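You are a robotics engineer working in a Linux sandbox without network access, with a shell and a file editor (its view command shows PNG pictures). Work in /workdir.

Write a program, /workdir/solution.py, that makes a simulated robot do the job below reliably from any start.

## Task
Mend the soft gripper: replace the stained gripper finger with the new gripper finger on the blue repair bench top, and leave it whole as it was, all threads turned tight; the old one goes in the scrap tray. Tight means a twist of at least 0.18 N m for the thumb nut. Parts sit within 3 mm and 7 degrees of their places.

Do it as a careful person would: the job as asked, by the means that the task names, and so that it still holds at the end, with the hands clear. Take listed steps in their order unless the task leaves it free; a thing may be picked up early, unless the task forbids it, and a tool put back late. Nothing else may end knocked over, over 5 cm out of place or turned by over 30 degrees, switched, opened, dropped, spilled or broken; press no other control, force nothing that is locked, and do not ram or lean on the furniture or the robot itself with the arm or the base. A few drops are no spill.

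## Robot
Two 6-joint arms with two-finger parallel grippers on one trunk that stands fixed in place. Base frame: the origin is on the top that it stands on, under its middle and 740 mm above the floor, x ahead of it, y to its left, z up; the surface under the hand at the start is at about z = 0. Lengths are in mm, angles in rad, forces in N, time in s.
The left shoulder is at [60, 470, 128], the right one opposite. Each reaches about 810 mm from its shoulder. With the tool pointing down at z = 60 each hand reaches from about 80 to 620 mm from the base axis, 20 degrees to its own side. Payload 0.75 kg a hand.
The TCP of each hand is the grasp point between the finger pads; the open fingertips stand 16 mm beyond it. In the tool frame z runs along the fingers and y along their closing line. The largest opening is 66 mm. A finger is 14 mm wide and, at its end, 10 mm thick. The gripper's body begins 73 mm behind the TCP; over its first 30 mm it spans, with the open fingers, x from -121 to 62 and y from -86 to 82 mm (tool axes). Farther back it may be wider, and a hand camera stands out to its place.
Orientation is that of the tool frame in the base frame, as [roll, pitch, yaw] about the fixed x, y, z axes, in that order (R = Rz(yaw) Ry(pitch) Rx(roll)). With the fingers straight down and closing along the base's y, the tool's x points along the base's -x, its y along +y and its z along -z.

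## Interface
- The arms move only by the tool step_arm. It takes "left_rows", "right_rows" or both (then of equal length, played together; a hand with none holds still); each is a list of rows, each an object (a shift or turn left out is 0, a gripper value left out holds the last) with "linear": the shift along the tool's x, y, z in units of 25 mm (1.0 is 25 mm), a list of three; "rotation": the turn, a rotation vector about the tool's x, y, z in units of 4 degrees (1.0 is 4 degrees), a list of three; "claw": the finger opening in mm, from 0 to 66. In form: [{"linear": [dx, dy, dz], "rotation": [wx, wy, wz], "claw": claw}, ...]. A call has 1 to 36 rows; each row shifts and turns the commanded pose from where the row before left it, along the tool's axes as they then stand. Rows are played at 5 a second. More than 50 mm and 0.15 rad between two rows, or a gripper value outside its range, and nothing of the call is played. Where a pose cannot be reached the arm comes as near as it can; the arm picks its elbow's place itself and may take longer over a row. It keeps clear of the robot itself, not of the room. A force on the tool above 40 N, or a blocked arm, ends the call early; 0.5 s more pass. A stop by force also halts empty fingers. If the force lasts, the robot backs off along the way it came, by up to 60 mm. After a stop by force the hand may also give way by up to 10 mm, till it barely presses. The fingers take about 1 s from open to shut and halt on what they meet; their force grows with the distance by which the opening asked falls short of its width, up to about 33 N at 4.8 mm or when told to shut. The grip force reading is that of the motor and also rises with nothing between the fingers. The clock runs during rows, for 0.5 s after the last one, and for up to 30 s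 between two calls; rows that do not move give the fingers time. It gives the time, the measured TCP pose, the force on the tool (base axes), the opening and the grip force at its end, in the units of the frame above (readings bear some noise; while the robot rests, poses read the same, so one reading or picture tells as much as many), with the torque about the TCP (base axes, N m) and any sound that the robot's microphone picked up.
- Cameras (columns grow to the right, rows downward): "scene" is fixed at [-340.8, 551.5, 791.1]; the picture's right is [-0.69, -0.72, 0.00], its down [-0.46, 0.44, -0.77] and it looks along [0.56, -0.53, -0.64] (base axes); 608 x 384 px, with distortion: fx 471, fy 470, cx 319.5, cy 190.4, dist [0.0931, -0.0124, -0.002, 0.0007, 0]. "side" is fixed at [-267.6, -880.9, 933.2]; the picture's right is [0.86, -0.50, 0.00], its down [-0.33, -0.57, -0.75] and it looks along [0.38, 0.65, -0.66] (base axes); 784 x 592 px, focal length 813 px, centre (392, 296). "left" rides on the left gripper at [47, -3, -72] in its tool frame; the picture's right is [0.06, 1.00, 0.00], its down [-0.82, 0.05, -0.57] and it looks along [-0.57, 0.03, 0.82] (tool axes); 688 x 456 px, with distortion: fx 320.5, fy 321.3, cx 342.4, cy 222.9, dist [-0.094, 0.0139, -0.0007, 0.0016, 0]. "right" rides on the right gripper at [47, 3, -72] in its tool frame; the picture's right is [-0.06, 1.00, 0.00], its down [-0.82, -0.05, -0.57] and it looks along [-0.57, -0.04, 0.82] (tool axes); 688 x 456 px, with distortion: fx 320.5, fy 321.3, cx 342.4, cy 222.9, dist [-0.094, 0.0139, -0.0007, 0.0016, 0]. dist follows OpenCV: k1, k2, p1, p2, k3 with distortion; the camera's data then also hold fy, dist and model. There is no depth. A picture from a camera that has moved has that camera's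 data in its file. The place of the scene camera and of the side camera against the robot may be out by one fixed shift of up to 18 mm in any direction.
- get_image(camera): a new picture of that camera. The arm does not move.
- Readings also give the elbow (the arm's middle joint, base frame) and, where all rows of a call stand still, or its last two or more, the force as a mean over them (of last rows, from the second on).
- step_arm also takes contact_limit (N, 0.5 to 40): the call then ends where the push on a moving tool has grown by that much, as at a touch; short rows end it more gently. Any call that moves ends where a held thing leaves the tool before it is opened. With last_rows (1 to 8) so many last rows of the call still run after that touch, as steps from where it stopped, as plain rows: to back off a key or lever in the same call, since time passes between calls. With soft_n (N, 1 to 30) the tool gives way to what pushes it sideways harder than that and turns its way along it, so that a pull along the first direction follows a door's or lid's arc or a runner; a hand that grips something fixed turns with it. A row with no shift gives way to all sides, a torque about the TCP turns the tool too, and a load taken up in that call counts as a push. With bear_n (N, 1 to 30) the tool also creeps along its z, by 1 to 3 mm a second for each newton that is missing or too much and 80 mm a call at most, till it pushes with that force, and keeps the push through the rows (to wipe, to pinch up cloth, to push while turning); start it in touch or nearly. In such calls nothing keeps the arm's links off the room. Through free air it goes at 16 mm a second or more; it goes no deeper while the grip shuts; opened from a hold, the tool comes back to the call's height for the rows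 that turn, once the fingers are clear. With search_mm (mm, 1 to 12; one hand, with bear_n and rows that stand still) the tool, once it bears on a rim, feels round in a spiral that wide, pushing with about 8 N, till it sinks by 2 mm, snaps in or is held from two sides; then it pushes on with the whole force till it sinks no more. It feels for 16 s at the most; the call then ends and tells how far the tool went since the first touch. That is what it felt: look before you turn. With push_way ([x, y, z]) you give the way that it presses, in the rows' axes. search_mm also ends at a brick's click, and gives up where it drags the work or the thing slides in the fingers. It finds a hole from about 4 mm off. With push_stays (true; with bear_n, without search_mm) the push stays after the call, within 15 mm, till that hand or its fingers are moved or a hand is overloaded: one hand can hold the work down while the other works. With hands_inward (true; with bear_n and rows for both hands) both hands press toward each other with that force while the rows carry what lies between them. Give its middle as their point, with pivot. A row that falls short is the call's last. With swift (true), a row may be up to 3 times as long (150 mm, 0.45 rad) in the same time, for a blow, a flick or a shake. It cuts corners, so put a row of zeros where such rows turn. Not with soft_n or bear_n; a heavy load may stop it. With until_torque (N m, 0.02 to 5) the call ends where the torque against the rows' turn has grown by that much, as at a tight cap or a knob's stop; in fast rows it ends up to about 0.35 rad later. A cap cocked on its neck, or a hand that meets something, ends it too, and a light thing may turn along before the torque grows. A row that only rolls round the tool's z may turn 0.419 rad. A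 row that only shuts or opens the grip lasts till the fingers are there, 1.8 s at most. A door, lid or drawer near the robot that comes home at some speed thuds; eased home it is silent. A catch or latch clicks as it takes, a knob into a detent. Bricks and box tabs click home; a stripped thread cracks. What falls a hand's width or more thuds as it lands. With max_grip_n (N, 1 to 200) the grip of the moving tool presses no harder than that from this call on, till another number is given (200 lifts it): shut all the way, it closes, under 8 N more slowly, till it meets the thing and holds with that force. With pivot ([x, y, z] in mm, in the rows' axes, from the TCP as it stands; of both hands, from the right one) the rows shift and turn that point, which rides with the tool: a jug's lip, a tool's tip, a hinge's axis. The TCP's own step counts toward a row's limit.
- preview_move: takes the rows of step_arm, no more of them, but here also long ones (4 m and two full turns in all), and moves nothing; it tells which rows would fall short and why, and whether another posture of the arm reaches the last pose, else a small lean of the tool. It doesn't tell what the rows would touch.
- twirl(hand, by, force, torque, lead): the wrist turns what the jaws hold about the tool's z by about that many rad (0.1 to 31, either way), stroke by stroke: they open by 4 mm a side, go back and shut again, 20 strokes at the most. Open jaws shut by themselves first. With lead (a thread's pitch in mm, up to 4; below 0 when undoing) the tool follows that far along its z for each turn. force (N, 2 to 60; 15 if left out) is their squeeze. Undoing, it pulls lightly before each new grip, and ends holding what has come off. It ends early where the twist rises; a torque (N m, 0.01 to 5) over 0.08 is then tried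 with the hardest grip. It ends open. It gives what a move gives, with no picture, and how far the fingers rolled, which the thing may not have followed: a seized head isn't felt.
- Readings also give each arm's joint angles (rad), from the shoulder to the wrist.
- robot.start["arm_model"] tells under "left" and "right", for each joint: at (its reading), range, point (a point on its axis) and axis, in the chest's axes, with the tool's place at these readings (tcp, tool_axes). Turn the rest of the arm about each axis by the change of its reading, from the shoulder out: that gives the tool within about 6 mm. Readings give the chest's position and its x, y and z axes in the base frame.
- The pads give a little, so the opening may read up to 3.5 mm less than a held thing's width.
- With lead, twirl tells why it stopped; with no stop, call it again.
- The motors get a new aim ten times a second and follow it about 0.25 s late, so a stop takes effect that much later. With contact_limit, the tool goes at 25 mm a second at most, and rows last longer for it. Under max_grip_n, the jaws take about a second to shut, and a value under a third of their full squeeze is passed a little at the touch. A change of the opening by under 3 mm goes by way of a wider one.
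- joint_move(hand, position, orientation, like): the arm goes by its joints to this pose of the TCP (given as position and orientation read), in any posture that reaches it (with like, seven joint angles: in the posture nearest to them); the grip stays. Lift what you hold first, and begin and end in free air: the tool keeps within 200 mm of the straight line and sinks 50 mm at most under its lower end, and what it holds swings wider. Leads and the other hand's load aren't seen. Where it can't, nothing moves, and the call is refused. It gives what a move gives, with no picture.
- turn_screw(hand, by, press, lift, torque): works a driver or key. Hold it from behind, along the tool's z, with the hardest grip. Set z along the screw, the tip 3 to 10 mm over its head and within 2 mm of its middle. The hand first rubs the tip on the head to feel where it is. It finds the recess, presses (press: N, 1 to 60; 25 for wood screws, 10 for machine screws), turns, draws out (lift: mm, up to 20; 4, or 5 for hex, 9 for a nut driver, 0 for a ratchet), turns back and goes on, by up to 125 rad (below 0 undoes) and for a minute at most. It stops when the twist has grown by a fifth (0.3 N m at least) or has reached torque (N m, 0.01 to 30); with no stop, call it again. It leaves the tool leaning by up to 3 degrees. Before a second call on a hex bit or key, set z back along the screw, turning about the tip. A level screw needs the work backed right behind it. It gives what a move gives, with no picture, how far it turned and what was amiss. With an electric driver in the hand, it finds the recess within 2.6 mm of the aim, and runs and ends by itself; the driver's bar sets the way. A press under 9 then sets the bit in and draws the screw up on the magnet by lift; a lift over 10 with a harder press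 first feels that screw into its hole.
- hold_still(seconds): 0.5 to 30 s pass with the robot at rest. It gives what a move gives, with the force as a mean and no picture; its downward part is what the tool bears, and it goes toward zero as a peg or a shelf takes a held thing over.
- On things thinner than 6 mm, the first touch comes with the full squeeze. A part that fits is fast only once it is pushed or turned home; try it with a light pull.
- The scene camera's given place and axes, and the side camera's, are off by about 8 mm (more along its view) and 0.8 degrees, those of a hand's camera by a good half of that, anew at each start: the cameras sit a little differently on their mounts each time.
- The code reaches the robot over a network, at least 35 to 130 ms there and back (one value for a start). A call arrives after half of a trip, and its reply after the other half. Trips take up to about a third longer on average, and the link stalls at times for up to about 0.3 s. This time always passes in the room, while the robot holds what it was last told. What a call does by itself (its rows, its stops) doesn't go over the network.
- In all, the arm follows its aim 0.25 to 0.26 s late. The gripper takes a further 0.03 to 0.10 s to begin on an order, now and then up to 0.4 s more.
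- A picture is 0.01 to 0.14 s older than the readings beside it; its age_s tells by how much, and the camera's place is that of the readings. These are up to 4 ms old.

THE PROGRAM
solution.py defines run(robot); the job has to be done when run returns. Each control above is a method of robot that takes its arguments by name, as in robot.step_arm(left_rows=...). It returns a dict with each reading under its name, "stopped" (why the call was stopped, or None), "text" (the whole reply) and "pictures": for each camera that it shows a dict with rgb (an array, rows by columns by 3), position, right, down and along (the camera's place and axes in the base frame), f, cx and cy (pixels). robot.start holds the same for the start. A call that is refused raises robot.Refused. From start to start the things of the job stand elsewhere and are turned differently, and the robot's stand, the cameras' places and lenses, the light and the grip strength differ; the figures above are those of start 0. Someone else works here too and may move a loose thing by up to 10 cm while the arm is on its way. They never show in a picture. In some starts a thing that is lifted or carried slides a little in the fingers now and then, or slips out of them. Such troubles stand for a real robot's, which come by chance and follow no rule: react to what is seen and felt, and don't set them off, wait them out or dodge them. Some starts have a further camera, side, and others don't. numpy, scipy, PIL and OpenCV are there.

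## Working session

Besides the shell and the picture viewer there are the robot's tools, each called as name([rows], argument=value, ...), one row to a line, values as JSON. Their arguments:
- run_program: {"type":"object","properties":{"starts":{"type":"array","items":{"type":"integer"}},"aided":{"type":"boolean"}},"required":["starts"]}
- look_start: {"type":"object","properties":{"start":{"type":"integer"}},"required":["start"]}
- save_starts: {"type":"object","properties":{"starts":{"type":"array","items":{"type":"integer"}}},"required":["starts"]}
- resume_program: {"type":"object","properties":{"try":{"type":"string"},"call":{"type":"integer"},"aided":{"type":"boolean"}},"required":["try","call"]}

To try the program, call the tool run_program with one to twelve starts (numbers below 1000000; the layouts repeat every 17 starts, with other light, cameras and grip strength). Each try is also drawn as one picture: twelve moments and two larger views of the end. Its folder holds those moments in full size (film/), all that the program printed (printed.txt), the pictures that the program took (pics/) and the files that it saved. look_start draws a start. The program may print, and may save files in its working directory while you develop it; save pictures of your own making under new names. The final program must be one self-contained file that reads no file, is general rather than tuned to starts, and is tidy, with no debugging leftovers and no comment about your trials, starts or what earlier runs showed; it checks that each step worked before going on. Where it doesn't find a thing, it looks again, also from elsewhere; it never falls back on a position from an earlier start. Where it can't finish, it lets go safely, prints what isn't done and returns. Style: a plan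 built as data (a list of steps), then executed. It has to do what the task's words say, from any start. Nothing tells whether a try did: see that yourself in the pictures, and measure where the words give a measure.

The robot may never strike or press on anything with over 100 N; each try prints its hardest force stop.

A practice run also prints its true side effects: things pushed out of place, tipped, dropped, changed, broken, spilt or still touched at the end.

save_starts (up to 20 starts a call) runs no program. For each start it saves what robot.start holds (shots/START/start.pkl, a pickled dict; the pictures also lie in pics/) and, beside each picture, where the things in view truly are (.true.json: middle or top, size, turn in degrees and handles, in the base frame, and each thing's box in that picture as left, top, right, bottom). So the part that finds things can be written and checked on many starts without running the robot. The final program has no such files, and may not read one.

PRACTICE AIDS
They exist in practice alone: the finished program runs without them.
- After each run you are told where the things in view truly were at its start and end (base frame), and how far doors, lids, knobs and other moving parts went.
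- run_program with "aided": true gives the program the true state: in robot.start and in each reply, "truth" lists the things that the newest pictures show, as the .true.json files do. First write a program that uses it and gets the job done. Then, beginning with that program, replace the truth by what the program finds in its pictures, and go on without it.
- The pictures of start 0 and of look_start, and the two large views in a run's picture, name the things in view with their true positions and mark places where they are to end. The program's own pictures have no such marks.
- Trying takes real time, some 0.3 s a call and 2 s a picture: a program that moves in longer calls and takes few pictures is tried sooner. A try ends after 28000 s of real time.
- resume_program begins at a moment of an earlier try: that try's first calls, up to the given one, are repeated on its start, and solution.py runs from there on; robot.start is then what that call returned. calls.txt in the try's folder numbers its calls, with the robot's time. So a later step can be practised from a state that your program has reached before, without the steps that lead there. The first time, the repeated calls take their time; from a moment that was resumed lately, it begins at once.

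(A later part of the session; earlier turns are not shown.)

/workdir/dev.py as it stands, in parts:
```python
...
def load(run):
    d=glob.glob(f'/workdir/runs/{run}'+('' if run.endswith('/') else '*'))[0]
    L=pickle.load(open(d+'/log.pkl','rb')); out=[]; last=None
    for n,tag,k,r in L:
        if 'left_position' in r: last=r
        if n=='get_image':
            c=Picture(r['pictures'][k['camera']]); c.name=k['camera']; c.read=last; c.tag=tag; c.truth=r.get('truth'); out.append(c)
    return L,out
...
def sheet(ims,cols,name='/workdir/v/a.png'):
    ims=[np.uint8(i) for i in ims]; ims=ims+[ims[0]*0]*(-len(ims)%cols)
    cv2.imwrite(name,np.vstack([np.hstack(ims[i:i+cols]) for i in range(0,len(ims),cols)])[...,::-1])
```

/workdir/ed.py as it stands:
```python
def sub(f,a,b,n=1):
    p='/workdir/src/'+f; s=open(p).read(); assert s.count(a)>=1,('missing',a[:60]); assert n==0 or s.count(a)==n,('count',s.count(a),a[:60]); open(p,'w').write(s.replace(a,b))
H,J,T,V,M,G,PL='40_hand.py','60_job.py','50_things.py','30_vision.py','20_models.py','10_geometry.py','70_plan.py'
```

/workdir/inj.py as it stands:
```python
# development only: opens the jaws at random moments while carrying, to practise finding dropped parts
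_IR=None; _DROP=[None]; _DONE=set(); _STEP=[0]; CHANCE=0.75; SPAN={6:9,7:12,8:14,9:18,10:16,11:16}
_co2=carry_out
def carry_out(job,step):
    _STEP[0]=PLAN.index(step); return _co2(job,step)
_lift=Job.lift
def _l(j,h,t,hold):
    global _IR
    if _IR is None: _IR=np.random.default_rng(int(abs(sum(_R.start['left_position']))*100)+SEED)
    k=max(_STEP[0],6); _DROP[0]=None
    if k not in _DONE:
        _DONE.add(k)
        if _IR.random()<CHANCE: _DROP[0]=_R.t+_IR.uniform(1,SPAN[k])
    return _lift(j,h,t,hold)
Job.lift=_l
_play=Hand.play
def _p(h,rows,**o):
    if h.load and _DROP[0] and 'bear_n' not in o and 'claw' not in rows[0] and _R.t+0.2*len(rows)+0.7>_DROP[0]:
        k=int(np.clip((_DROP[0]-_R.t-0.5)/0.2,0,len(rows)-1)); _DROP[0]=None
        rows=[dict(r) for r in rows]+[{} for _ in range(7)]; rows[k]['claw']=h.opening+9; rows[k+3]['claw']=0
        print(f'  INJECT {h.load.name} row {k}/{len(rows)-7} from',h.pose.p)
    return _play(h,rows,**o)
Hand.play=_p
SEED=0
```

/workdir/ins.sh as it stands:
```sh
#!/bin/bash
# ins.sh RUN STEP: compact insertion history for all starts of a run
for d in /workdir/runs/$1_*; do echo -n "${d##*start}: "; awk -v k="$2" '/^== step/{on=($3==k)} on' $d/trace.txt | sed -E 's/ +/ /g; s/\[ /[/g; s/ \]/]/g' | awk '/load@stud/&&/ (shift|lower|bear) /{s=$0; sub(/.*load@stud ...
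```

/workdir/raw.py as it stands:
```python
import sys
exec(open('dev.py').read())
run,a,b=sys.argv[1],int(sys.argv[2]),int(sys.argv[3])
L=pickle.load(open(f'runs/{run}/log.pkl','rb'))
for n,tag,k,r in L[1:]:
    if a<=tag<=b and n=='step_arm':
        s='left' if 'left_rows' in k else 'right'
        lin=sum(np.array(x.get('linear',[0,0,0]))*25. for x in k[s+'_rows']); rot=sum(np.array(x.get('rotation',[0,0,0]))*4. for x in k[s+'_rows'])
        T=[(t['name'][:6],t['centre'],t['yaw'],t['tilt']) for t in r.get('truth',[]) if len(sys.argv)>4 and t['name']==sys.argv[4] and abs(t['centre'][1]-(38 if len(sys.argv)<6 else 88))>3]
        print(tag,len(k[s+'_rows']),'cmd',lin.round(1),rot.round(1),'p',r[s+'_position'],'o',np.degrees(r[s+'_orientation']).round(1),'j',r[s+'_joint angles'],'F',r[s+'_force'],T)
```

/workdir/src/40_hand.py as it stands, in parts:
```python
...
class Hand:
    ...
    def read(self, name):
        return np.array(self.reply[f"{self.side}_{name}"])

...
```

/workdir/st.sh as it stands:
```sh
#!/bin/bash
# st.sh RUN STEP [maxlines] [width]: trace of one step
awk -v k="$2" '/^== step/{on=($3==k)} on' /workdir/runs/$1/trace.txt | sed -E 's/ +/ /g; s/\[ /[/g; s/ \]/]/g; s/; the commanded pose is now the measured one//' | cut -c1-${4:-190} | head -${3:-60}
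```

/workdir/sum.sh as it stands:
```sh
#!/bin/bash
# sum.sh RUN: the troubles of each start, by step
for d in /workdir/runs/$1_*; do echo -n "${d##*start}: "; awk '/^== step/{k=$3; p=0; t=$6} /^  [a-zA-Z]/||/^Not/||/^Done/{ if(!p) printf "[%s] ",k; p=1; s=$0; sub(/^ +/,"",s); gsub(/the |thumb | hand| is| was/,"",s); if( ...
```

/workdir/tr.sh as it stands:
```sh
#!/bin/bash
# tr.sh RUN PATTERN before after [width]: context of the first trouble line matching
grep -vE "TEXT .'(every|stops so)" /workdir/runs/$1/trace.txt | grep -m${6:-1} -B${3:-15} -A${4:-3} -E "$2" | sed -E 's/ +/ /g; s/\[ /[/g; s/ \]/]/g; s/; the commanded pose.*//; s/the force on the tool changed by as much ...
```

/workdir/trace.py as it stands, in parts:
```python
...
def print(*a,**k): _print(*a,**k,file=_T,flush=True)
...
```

```bash
cd /workdir; ./sum.sh 020; ./tr.sh 020_start16 "^  [a-z]" 16 10 170
```

```text
0: [9] INJ; new finger has slipped out; [10] INJ; collar has slipped out; [11] right stopped on its way; [15] Done: new finger fitted, both ; t=736
1: [6] INJ; nut has slipped out; it not clear how nut lies; right stopped on its way; +++++Not done: set nut aside; set c; t=122
10: [6] INJ; nut has slipped out; [7] INJ; collar has slipped out; [8] INJ; stained finger has slipped out; [9] INJ; new finger has slipped out; new finger does not go home; [15] Done: new finger fitted, both ; t=811
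12: [6] INJ; nut has slipped out; right stopped on its way; nut no longer where it; right stopped on its way; nut no longer where it; right does not find nut; right stopped on its way; +Not done: set nut aside; set c; t=119
13: [6] INJ; nut has slipped out; [8] INJ; stained finger has slipped out; [10] INJ; collar has slipped out; collar does not go home; [11] INJ; nut has slipped out; +right stopped on its way; [15] Done: new finger fitted, both ; t=863
16: [5] nut has slipped out; right stopped on its way; right does not find nut; left does not find nut; nut no longer where it; right does not find nut; right stopped on its way; ++Not done: unscrew nut; set nut; t=25
2: [6] INJ; nut has slipped out; [7] INJ; collar has slipped out; [8] INJ; stained finger has slipped out; [9] INJ; new finger has slipped out; [11] INJ; nut has slipped out; right stopped on its way; ++++++++++++nut no longer where it; ++jaws do not get round nut; nut no longer where it; ++Not done: start nut on its thr; t=514
3: [6] INJ; nut has slipped out; nut no longer where it; [7] INJ; collar has slipped out; [8] INJ; [10] +collar has slipped out; [15] Done: new finger fitted, both ; t=684
4: [6] INJ; nut has slipped out; right stopped on its way; nut no longer where it; +[8] INJ; stained finger has slipped out; [9] INJ; new finger has slipped out; jaws do not get round new fing; jaws missed new finger; it not clear how new finger li; jaws missed new finger; +jaws do not get round new fing; jaws missed new finger; +jaws do not get round new fing; +new finger no longer where it; left does not get to [190. 310; Not done: fit new finger; put ; t=404
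5: [6] INJ; nut has slipped out; [8] INJ; stained finger has slipped out; right stopped on its way; +jaws do not get round stained ; +it not clear how stained finge; right stopped on its way; stained finger no longer where; right stopped on its way; ++++++Not done: put stained finger i; t=215
7: [5] nut has slipped out; right stopped on its way; nut no longer where it; right stopped on its way; ++++nut no longer where it; Not done: unscrew nut; set nut; t=25
9: [6] INJ; nut has slipped out; [7] INJ; collar has slipped out; [9] INJ; new finger has slipped out; [10] INJ; collar has slipped out; [15] Done: new finger fitted, both ; t=685
 40 90s bear -4 7 {} [169.2 -22.9 89.1] F[0.3 2.3 8.2] Tz0.01 w24.4/33
 41 91s jaws 38 [168.2 -22.9 88.7] F[-0.5 0. 1.6] Tz0.01 w37.5/0
 42 95s roll 320 {} [168. -24.2 86.4] twist -160 F[1.7 1.4 0.9] Tz-0.01 w37.5/0
 43 96s shift r [169.4 -22.3 88.7] gap [1.5 1.8 5.4] [0.3 -0.7 -0.2] F[-1.5 -4.1 -1.1] Tz-0.02 w37.5/0
 44 98s shift r [169.4 -22.3 88.7] gap [-0.4 -0. 1.1] [0.1 -0.1 0.3] F[0.1 0.3 -2.2] Tz0.02 w37.5/0
 45 99s jaws 0 [169.6 -21.5 88.7] F[0.2 0.8 -1.8] Tz-0.02 w25.0/33
 46 103s roll -320 {} [169.9 -21.6 89.8] twist 159 F[-0.1 3.9 -4.6] Tz-0.05 w25.0/33
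 48 106s settle [169.9 -21.7 89.7] F[0.2 1.8 0.] Tz-0.01 w25.0/33
 48 106s bear -4 7 {} [169.9 -21.7 89.7] F[0.2 1.8 0.] Tz-0.01 w25.0/33
 49 107s jaws 38 [170.1 -21.4 89.8] F[1.2 2.2 -0.5] Tz0.03 w37.9/0
 50 111s roll 319 {} [170. -21.5 91.1] twist -159 F[-0.8 -1.8 -0.8] Tz0.02 w37.9/0
 51 112s jaws 0 [169.2 -21.6 91.2] F[-0.7 -2.8 -0.5] Tz0.04 w24.4/33
 52 116s roll -320 {} [170.3 -21.6 92.] twist 160 F[0.2 -0.7 -0.9] Tz-0.04 w24.4/33
 54 119s settle [169.6 -22. 102.5] F[0.6 1. -0.2] Tz-0.01 w24.4/33
 54 119s bear -4 7 {} [169.6 -22. 102.5] F[0.6 1. -0.2] Tz-0.01 w24.4/33
 55 120s shift r [169.6 -22. 112.1] gap [-1.1 -0.8 -0.] [-0.1 0.1 0.1] F[0.9 0.9 -2.2] Tz-0.05 w8.6/0 load@stud[1.4 0.8 92.1]
 the thumb nut has slipped out
 the thumb nut is no longer in the jaws
 STOP 57 stopped in row 1 (right hand): the held thing left the tool
 58 122s settle [170.4 -21.2 115.7] F[0.9 -0.1 -0.8] Tz-0.05 w0.0/26
 58 122s shift r [170.8 -21.3 130.] gap [0.4 -0.1 14.3] [-0.1 0.1 -0.] F[0.9 -0.1 -0.8] Tz-0.05 w0.0/26
 the right hand was stopped on its way
 59 124s jaws 66.0 [170.6 -21.2 116.1] F[0.3 0.2 -1.] Tz-0.04 w65.9/0
 61 136s shift r [110.2 -21.6 220.] gap [-1. -3.4 -3.2] [0.1 0.5 -0.4] F[0.1 0.6 -1.7] Tz0.00 w65.9/0
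 62 136s locate thumb nut NONE 0 true [([182.0, -38.0, 78.0], 71.0, 0)]
 63 140s shift r [155.9 -79.9 220.] gap [-0.2 0.8 -9.2] [-1.2 -0.2 0.2] F[0.8 4. 1.2] Tz0.00 w65.9/0
 64 140s sight True 0.77/691 [-2.6 -0.8 -2.8] [-8.9 18.1 -1.6]
```

```bash
cd /workdir && grep -c INJECT runs/020_start16/trace.txt runs/020_start7/trace.txt; python3 raw.py 020_start16 53 57 | cut -c1-330; ./tr.sh 020_start7 "^  [a-z]" 5 0 170; ./tr.sh 020_start16 "locate thumb nut NONE" 0 45 170 | grep -vE " (jaws|settle) " | head -40
```

```text
runs/020_start16/trace.txt:0
runs/020_start7/trace.txt:0
53 7 cmd [0. 0. 0.] [0. 0. 0.] p [175.6, -30.6, 103.0] o [-178.6   -0.6   58.5] j [1.304, 0.367, 0.0, 1.489, 0.021, 1.269, -2.866] F [1.2, 1.1, -2.7] []
55 2 cmd [  1.8  -0.8 -15.4] [ 0.2  0.6 -0.1] p [176.7, -29.7, 113.0] o [-178.6   -0.8   58.5] j [1.304, 0.36, 0.0, 1.466, 0.019, 1.297, -2.864] F [0.9, 0.9, -2.2] []
57 2 cmd [  1.2   0.2 -17.9] [-0.1  0.   0.1] p [176.3, -29.3, 116.5] o [-178.6   -0.9   58.5] j [1.304, 0.356, 0.0, 1.459, 0.019, 1.304, -2.866] F [0.2, 0.2, 1.3] []
 51 110s jaws 0 [189.7 -5.5 87.7] F[0.5 5.4 0.1] Tz-0.02 w24.4/33
 52 114s roll -320 {} [190.3 -6.1 88.7] twist 160 F[0.9 3.1 -0.7] Tz0.01 w24.0/33
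 54 117s settle [190.2 -6.4 99.6] F[0.5 1.2 -2.4] Tz0.02 w24.0/33
 54 117s bear -4 7 {} [190.2 -6.4 99.6] F[0.5 1.2 -2.4] Tz0.02 w24.0/33
 55 118s shift r [190.2 -6.4 112.] gap [0.2 0.3 -0.5] [-0.1 -0.1 0.] F[-0.4 1.2 -2.5] Tz0.01 w16.5/0 load@stud[0.2 0. 92.5]
 the thumb nut has slipped out
```

```bash
cd /workdir && ./tr.sh 020_start1 "right hand was stopped" 14 1 230 | grep -vE " (jaws|settle) "; echo; ./tr.sh 020_start12 "INJECT" 0 40 230 | grep -vE " (jaws|settle) " | head -32
```

```text
 94 208s locate thumb nut 0.90/99 0.63/66 0.61/101 0.67/67 0.63/97 0.57/98 0.59/67 0.89/99 0.61/74 [350.6 -188.4 3.6] 0.0 tilt 179.5 true [([337.0, -181.0, 8.0], 155.0, 180)]
 95 208s grasp [342.8 -187.3 18.3] yaw 172 lean 32 open 46
 98 221s shift r [313.9 -183.3 130.] gap [0.5 -0.2 2.3] [0.8 -0. 0.3] F[0.4 2.6 -0.5] Tz-0.07 w46.0/0
 99 223s shift r [313.9 -183.3 64.9] gap [2. 0.4 -2.4] [-0.3 0.2 0.] F[0. 0.1 1.9] Tz-0.06 w46.0/0
 100 223s locate thumb nut 0.81/97 0.74/65 0.40/97 0.53/66 0.42/98 0.45/66 0.44/92 0.81/97 0.41/75 [351.5 -179.6 6.3] -0.0 tilt 178.7 true [([337.0, -181.0, 8.0], 155.0, 180)]
 TEXT ['right hand would fall short: row 6, 7 (row 6: joint 5 at its end (1 is at the shoulder); short by 6.0 mm and 0.105 rad; another posture of the arm reaches the last pose)']
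 101 223s unreachable [366.2 -173.3 20.8] -157 52
 102 223s grasp [367.3 -177.4 20.8] yaw -172 lean 52 open 46
 104 228s shift r [311.6 -184.2 130.] gap [-1.4 -4.3 3.8] [0.2 -0.5 -0.3] F[-0.6 0.2 -2.7] Tz0.07 w46.0/0
 TEXT ['right hand out of reach, approached as far as the arm can: row 17 (row 17: joint 5 at its end (1 is at the shoulder); short by 3.0 mm and 0.035 rad)']
 106 233s shift r [410.3 -171.4 130.] gap [8. 0.1 1.3] [-0.6 7.8 1.5] F[0.5 0.3 0.7] Tz0.05 w46.0/0
 the right hand was stopped on its way

 INJECT thumb nut row 0/8 from [166.5 -35.2 112.7]
 62 124s shift r [254.6 -163.5 113.2] gap [1.6 -1.8 -4.4] [-0.5 -0.5 -0.3] F[2.6 3.3 -0.3] Tz0.01 w0.1/24
 the thumb nut has slipped out
 the thumb nut is no longer in the jaws
 65 135s shift r [149.7 -98.4 220.] gap [-3.8 -0.8 -3.9] [-0.5 0.8 -0.2] F[0.3 -0.6 -0.8] Tz0.03 w65.9/0
 66 135s sight True 0.78/577 [-1.4 -2.7 -0.9] [-20.9 8. -1.7]
 66 135s locate thumb nut NONE 0 true [([182.0, -38.0, 78.0], 72.0, 0)]
 67 140s shift r [187.3 -154.1 220.] gap [0.9 -0.1 -4.7] [-0.6 0.1 0.4] F[1.7 3.6 0.7] Tz-0.01 w65.9/0
 68 140s sight True 0.77/582 [-1.9 -2.7 -0.8] [-21.4 8.5 -1.6]
 68 140s locate thumb nut 0.27/70 0.78/82 0.48/93 0.42/79 0.52/79 0.68/96 0.67/119 0.42/93 NONE 8 true [([182.0, -38.0, 78.0], 72.0, 0)]
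 69 145s shift r [107. 28.4 220.] gap [-0.7 -1.2 1.8] [0. 0.4 -0.1] F[0.3 -0.1 0.2] Tz0.02 w65.9/0
 70 145s locate thumb nut NONE 0 true [([182.0, -38.0, 78.0], 72.0, 0)]
 71 150s shift r [154.4 -30.3 220.] gap [0.4 -1.4 0.7] [0.3 -0.4 0.2] F[2.7 5.7 1.7] Tz-0.02 w65.9/0
 72 150s locate thumb nut NONE 0 true [([182.0, -38.0, 78.0], 72.0, 0)]
 73 154s shift r [70. -250. 220.] gap [-1.1 1.2 -11.] [-1.3 0.5 -0.3] F[0.6 3. 0.6] Tz0.00 w65.9/0
 74 154s sight True 0.79/588 [-1.1 -2.7 -0.8] [-19.2 7.1 1.6]
 74 154s locate thumb nut 0.37/74 0.47/70 0.54/97 0.44/80 0.49/84 0.49/89 0.54/77 0.41/72 NONE 8 true [([182.0, -38.0, 78.0], 72.0, 0)]
 75 159s shift r [151.2 36.7 220.] gap [0.3 -2.5 6.1] [0.1 -0.3 -0.1] F[-2.4 -7.5 -3.5] Tz-0.02 w65.9/0
 76 159s sight True 0.82/589 [-1.1 -2.8 -1.8] [-21.8 8.2 -1.7]
 76 159s locate thumb nut 0.28/66 0.33/95 0.34/100 0.31/95 0.50/92 0.32/80 0.33/80 0.29/93 NONE 8 true [([182.0, -38.0, 78.0], 72.0, 0)]
 77 162s shift r [131.6 -73.5 220.] gap [2.3 -3. -3.7] [0.5 -0.2 0.3] F[1.5 4.3 1.2] Tz-0.02 w65.9/0
 78 162s locate thumb nut NONE 0 true [([182.0, -38.0, 78.0], 72.0, 0)]
 79 167s shift r [172.6 -130.4 220.] gap [-1.2 2.3 -1.5] [-0.3 0.2 0.] F[1.4 3. 1.9] Tz0.03 w65.9/0
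 80 167s sight True 0.75/606 [-1.7 -2.8 -0.9] [-22.2 8.2 -1.7]
 80 167s locate thumb nut 0.27/68 0.52/93 0.42/79 0.46/93 0.43/79 0.56/100 0.67/101 0.46/93 [181.9 24.8 13.6] -178.0 tilt 51.0 true [([182.0, -38.0, 78.0], 72.0, 0)]
 81 170s shift r [167.5 -33.4 220.] gap [-2.4 0.3 1.8] [-0.2 -0. -0.] F[-1.7 -6. -3.1] Tz0.01 w65.9/0
 82 170s locate thumb nut 0.54/79 NONE 1 true [([182.0, -38.0, 78.0], 72.0, 0)]
 TEXT ['right hand would fall short: row 2, 3, 4, 5 (row 2: joint 5 at its end (1 is at the shoulder); short by 8.0 mm and 0.035 rad; no clear posture reaches the last pose from here; it does with the tool turned by [0.524, 0.035,
 83 170s unreachable [181.6 30.1 25.2] 93 32
 84 170s grasp [181.6 29.9 30.] yaw 93 lean 16 open 37
 TEXT ['right hand out of reach, approached as far as the arm can: row 7 (row 7: joint 5 at its end (1 is at the shoulder); short by 8.0 mm and 0.017 rad)']
 87 175s shift r [180.7 45. 130.] gap [0.3 6.7 -7.2] [-0.8 0. 1.] F[0.1 -4.2 -0.3] Tz0.01 w37.1/0
```

```bash
cd /workdir && ./st.sh 020_start2 11 400 200 | grep -vE " (jaws|settle) " | awk '/INJECT/{on=1} on' | sed -E 's/(locate [a-z ]+) ([0-9.]+\/[0-9]+ )+/\1 /' | head -36;  ./st.sh 020_start2 11 400 200 | grep -E "locate" | sed -E 's/(locate [a-z ]+) ([0-9.]+\/[0-9]+ )+/\1 /' | tail -8
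```

```text
 INJECT thumb nut row 0/4 from [161.6 -36.1 96.9]
 307 553s lower r [161.5 -36.3 86.2] gap [-0.2 1.5 0.9] [-0.1 -0.1 0.3] F[1.8 0.8 6.9] Tz0.03 w5.1/34 load@stud[0.2 -1.4 67.1]
 the thumb nut has slipped out
 the thumb nut is no longer in the jaws
 STOP 309 stopped in row 4 (right hand): the force on the tool passed its limit at 61 N (the readings are from after the stop)
 310 556s shift r [161.6 -37.7 130.] gap [-0.1 0.1 44.2] [0.6 -0.3 0.6] F[0.3 1. -3.3] Tz0.04 w5.1/33
 the right hand was stopped on its way
 STOP 311 stopped in row 4 (right hand): the force on the tool passed its limit at 45 N (the readings are from after the stop)
 312 558s shift r [161.7 -37.8 130.] gap [-0.2 -0.2 44.2] [1. -0.1 -0.2] F[2.2 3.6 3.] Tz0.06 w5.1/33
 the right hand was stopped on its way
 STOP 313 stopped in row 4 (right hand): the force on the tool passed its limit at 60 N (the readings are from after the stop)
 314 560s shift r [162. -37.6 130.] gap [-0.3 0. 43.8] [1.2 -0.3 0.5] F[1.8 4.4 2.8] Tz0.09 w5.1/33
 the right hand was stopped on its way
 STOP 315 stopped in row 4 (right hand): the force on the tool passed its limit at 50 N (the readings are from after the stop)
 316 562s shift r [162.3 -37.7 130.] gap [-0.2 -0.1 43.8] [0.5 -0.1 0.1] F[1.6 4.7 3.6] Tz0.02 w5.1/33
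 the right hand was stopped on its way
 STOP 317 stopped in row 4 (right hand): the force on the tool passed its limit at 59 N (the readings are from after the stop)
 318 564s shift r [162.5 -37.6 130.] gap [-0.4 -0.2 43.7] [1.5 -0.3 0.5] F[1.7 3.2 -2.9] Tz0.00 w5.1/33
 the right hand was stopped on its way
 STOP 319 stopped in row 4 (right hand): the force on the tool passed its limit at 46 N (the readings are from after the stop)
 320 566s shift r [162.8 -37.4 130.] gap [-0.4 -0.2 43.9] [0.9 0. 0.1] F[2.3 5. 4.2] Tz0.04 w5.1/33
 the right hand was stopped on its way
 STOP 321 stopped in row 4 (right hand): the force on the tool passed its limit at 57 N (the readings are from after the stop)
 322 568s shift r [163.2 -37.3 130.] gap [-0.4 -0.2 43.8] [1.4 -0.4 0.6] F[1.7 4.7 2.2] Tz0.03 w5.1/34
 the right hand was stopped on its way
 STOP 323 stopped in row 4 (right hand): the force on the tool passed its limit at 56 N (the readings are from after the stop)
 324 570s shift r [163.7 -37. 130.] gap [-0.3 -0.1 43.7] [1.1 -0.2 0.5] F[1.6 5.1 4.6] Tz0.04 w5.1/33
 the right hand was stopped on its way
 STOP 325 stopped in row 4 (right hand): the force on the tool passed its limit at 46 N (the readings are from after the stop)
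 326 573s shift r [164. -36.9 130.] gap [-0.3 -0.4 43.5] [1.1 0.1 -0.1] F[2.3 5.7 5.2] Tz0.04 w5.1/33
 the right hand was stopped on its way
 STOP 327 stopped in row 4 (right hand): the force on the tool passed its limit at 56 N (the readings are from after the stop)
 328 575s shift r [164.2 -36.5 130.] gap [-0.3 -0.2 43.4] [1.2 -0.2 0.6] F[2.1 4.7 4.3] Tz0.04 w5.1/33
 the right hand was stopped on its way
 STOP 329 stopped in row 4 (right hand): the force on the tool passed its limit at 55 N (the readings are from after the stop)
 330 577s shift r [164.6 -36.3 130.] gap [-0.7 -0.1 43.3] [1.7 -0.2 0.6] F[1.9 4.7 4.1] Tz0.02 w5.0/33
 504 845s locate thumb nut [238.7 -173.4 11.1] 0.0 tilt 180.0 true [([261.0, -169.0, 8.0], -35.0, 180)]
 512 857s locate thumb nut [240.2 -176. 34.3] -0.3 tilt 180.0 hold [-6.6 -0. 25.7] [-31.8 -0.1] true [([263.0, -173.0, 30.0], -36.0, 179)]
 516 864s locate thumb nut NONE 1 true [([268.0, -163.0, 38.0], -10.0, 95)]
 516 864s locate thumb nut [238.4 -167.7 35.7] 35.6 tilt 98.3 hold [-9. -0.3 30.6] [-31.1 -1.7] true [([268.0, -163.0, 3
 523 883s locate thumb nut [248.5 -171.8 5.1] -99.2 tilt 92.6 true [([273.0, -167.0, 13.0], -6.0, 90)]
 529 896s locate thumb nut NONE 9 true [([273.0, -167.0, 13.0], -6.0, 90)]
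 534 910s locate thumb nut [249.5 -171.6 4.5] -99.3 tilt 92.2 true [([273.0, -167.0, 13.0], -6.0, 90)]
 540 923s locate thumb nut NONE 9 true [([273.0, -167.0, 13.0], -6.0, 90)]
```

```bash
cd /workdir && ls runs/020_start4/film | head -20; python3 - <<'EOF'
exec(open('dev.py').read())
ims=[]
for run,pat in (('020_start4/','jaws do not get round'),('020_start5/','was stopped')):
    L,P=load(run); lines=open('runs/'+run+'trace.txt').read().split('\n')
    k=next(i for i,l in enumerate(lines) if pat in l and i>200 or (pat in l and 'start5' in run))
    tags=[int(l.split()[0]) for l in lines[:k] if ' locate ' in l][-2:]
    print(run,tags)
    ims+=[c.rgb for c in P if c.tag in tags]
sheet(ims,2)
EOF
```

```text
00_0s.png
01_26s.png
02_65s.png
03_91s.png
04_117s.png
05_179s.png
06_226s.png
07_317s.png
08_394s.png
09_491s.png
10_675s.png
11_743s.png
020_start4/ [251, 256]
020_start5/ [130, 135]
```

View /workdir/v/a.png

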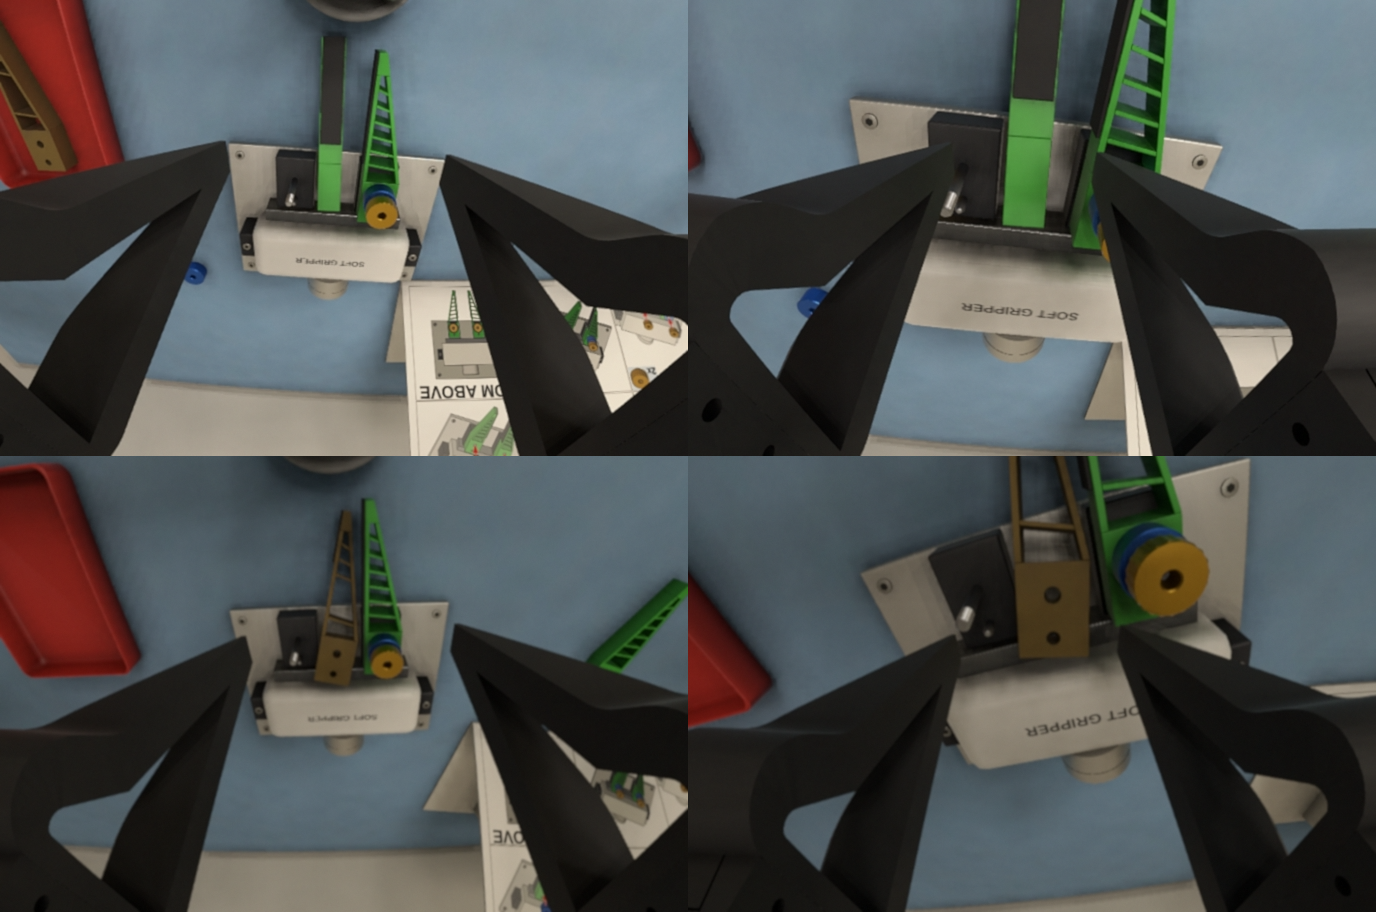

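```bash
cd /workdir && cat > t31.py <<'EOF'
exec(open('dev.py').read())
ims=[]
for run,tags in (('020_start2/',(529,516)),('020_start12/',(66,)),('020_start16/',(64,))):
    L,P=load(run)
    for c in P:
        if c.tag in tags: ims.append(c.rgb)
sheet(ims,2)
# colour of nut vs stained finger over all starts
import json
A=[]
for s in range(0,37):
  for run in glob.glob(f'runs/0[12][90]_start{s}/'):
    if '010' in run: continue
    L,P=load(run[5:]); c=P[0]
    r,g,b=np.log(cv2.GaussianBlur(c.rgb,(0,0),1.2)+6).transpose(2,0,1)
    m=(r-g>0.05)&(r-g<0.65)&(b-g<-0.4); m[330:]=0
    h=np.histogram((b-g)[m],np.arange(-2.2,-0.39,0.1))[0]
    print(s,' '.join(f'{v:4d}' for v in h))
print('  ',' '.join(f'{v:4.1f}' for v in np.arange(-2.2,-0.41,0.1)))
EOF
python3 t31.py | awk 'NR%2==1'
```

```text
0    0    0    0    0    0    0    0    8   17  881  560  276  162  120  141  230  654  893
2    0    0    0    0    0    0    4    7   20 1005  527  264  167  131  135  200  478  727
4    0    0    0    0    0    0    0    0    7   12 1274  473  243  156  124  122  375 1055
7    0    0    0    0    0    4    9   16   22  435  873  283  188  129  125  169  627  899
10    0    0    0    0    0    2    4   11   24  786  787  292  166  152  135  285  796  872
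13    0    0    0    0    0    0    0    5    6  165 1249  416  189  151  120  159  312  853
18    0    0    0    0    0    0    0    1    7   78 1144  424  176  147  118  166  404  890
21    0    0    0    0    0    0    0    7   30 1146  515  287  172  152  185  303  748  848
23    0    0    0    0    0    0    0    5   13 1112  575  304  155  138  129  183  631  884
25    0    0    0    0    0    0    0    1   18   29 1350  481  220  141  136  150  436  899
27    0    0    0    0    0    0    3   21   37 1120  551  343  154  117  135  360  932  841
29    0    0    0    0    0    0    0    9   11  268 1479  411  198  142  146  248  693  776
   -2.2 -2.1 -2.0 -1.9 -1.8 -1.7 -1.6 -1.5 -1.4 -1.3 -1.2 -1.1 -1.0 -0.9 -0.8 -0.7 -0.6 -0.5
```

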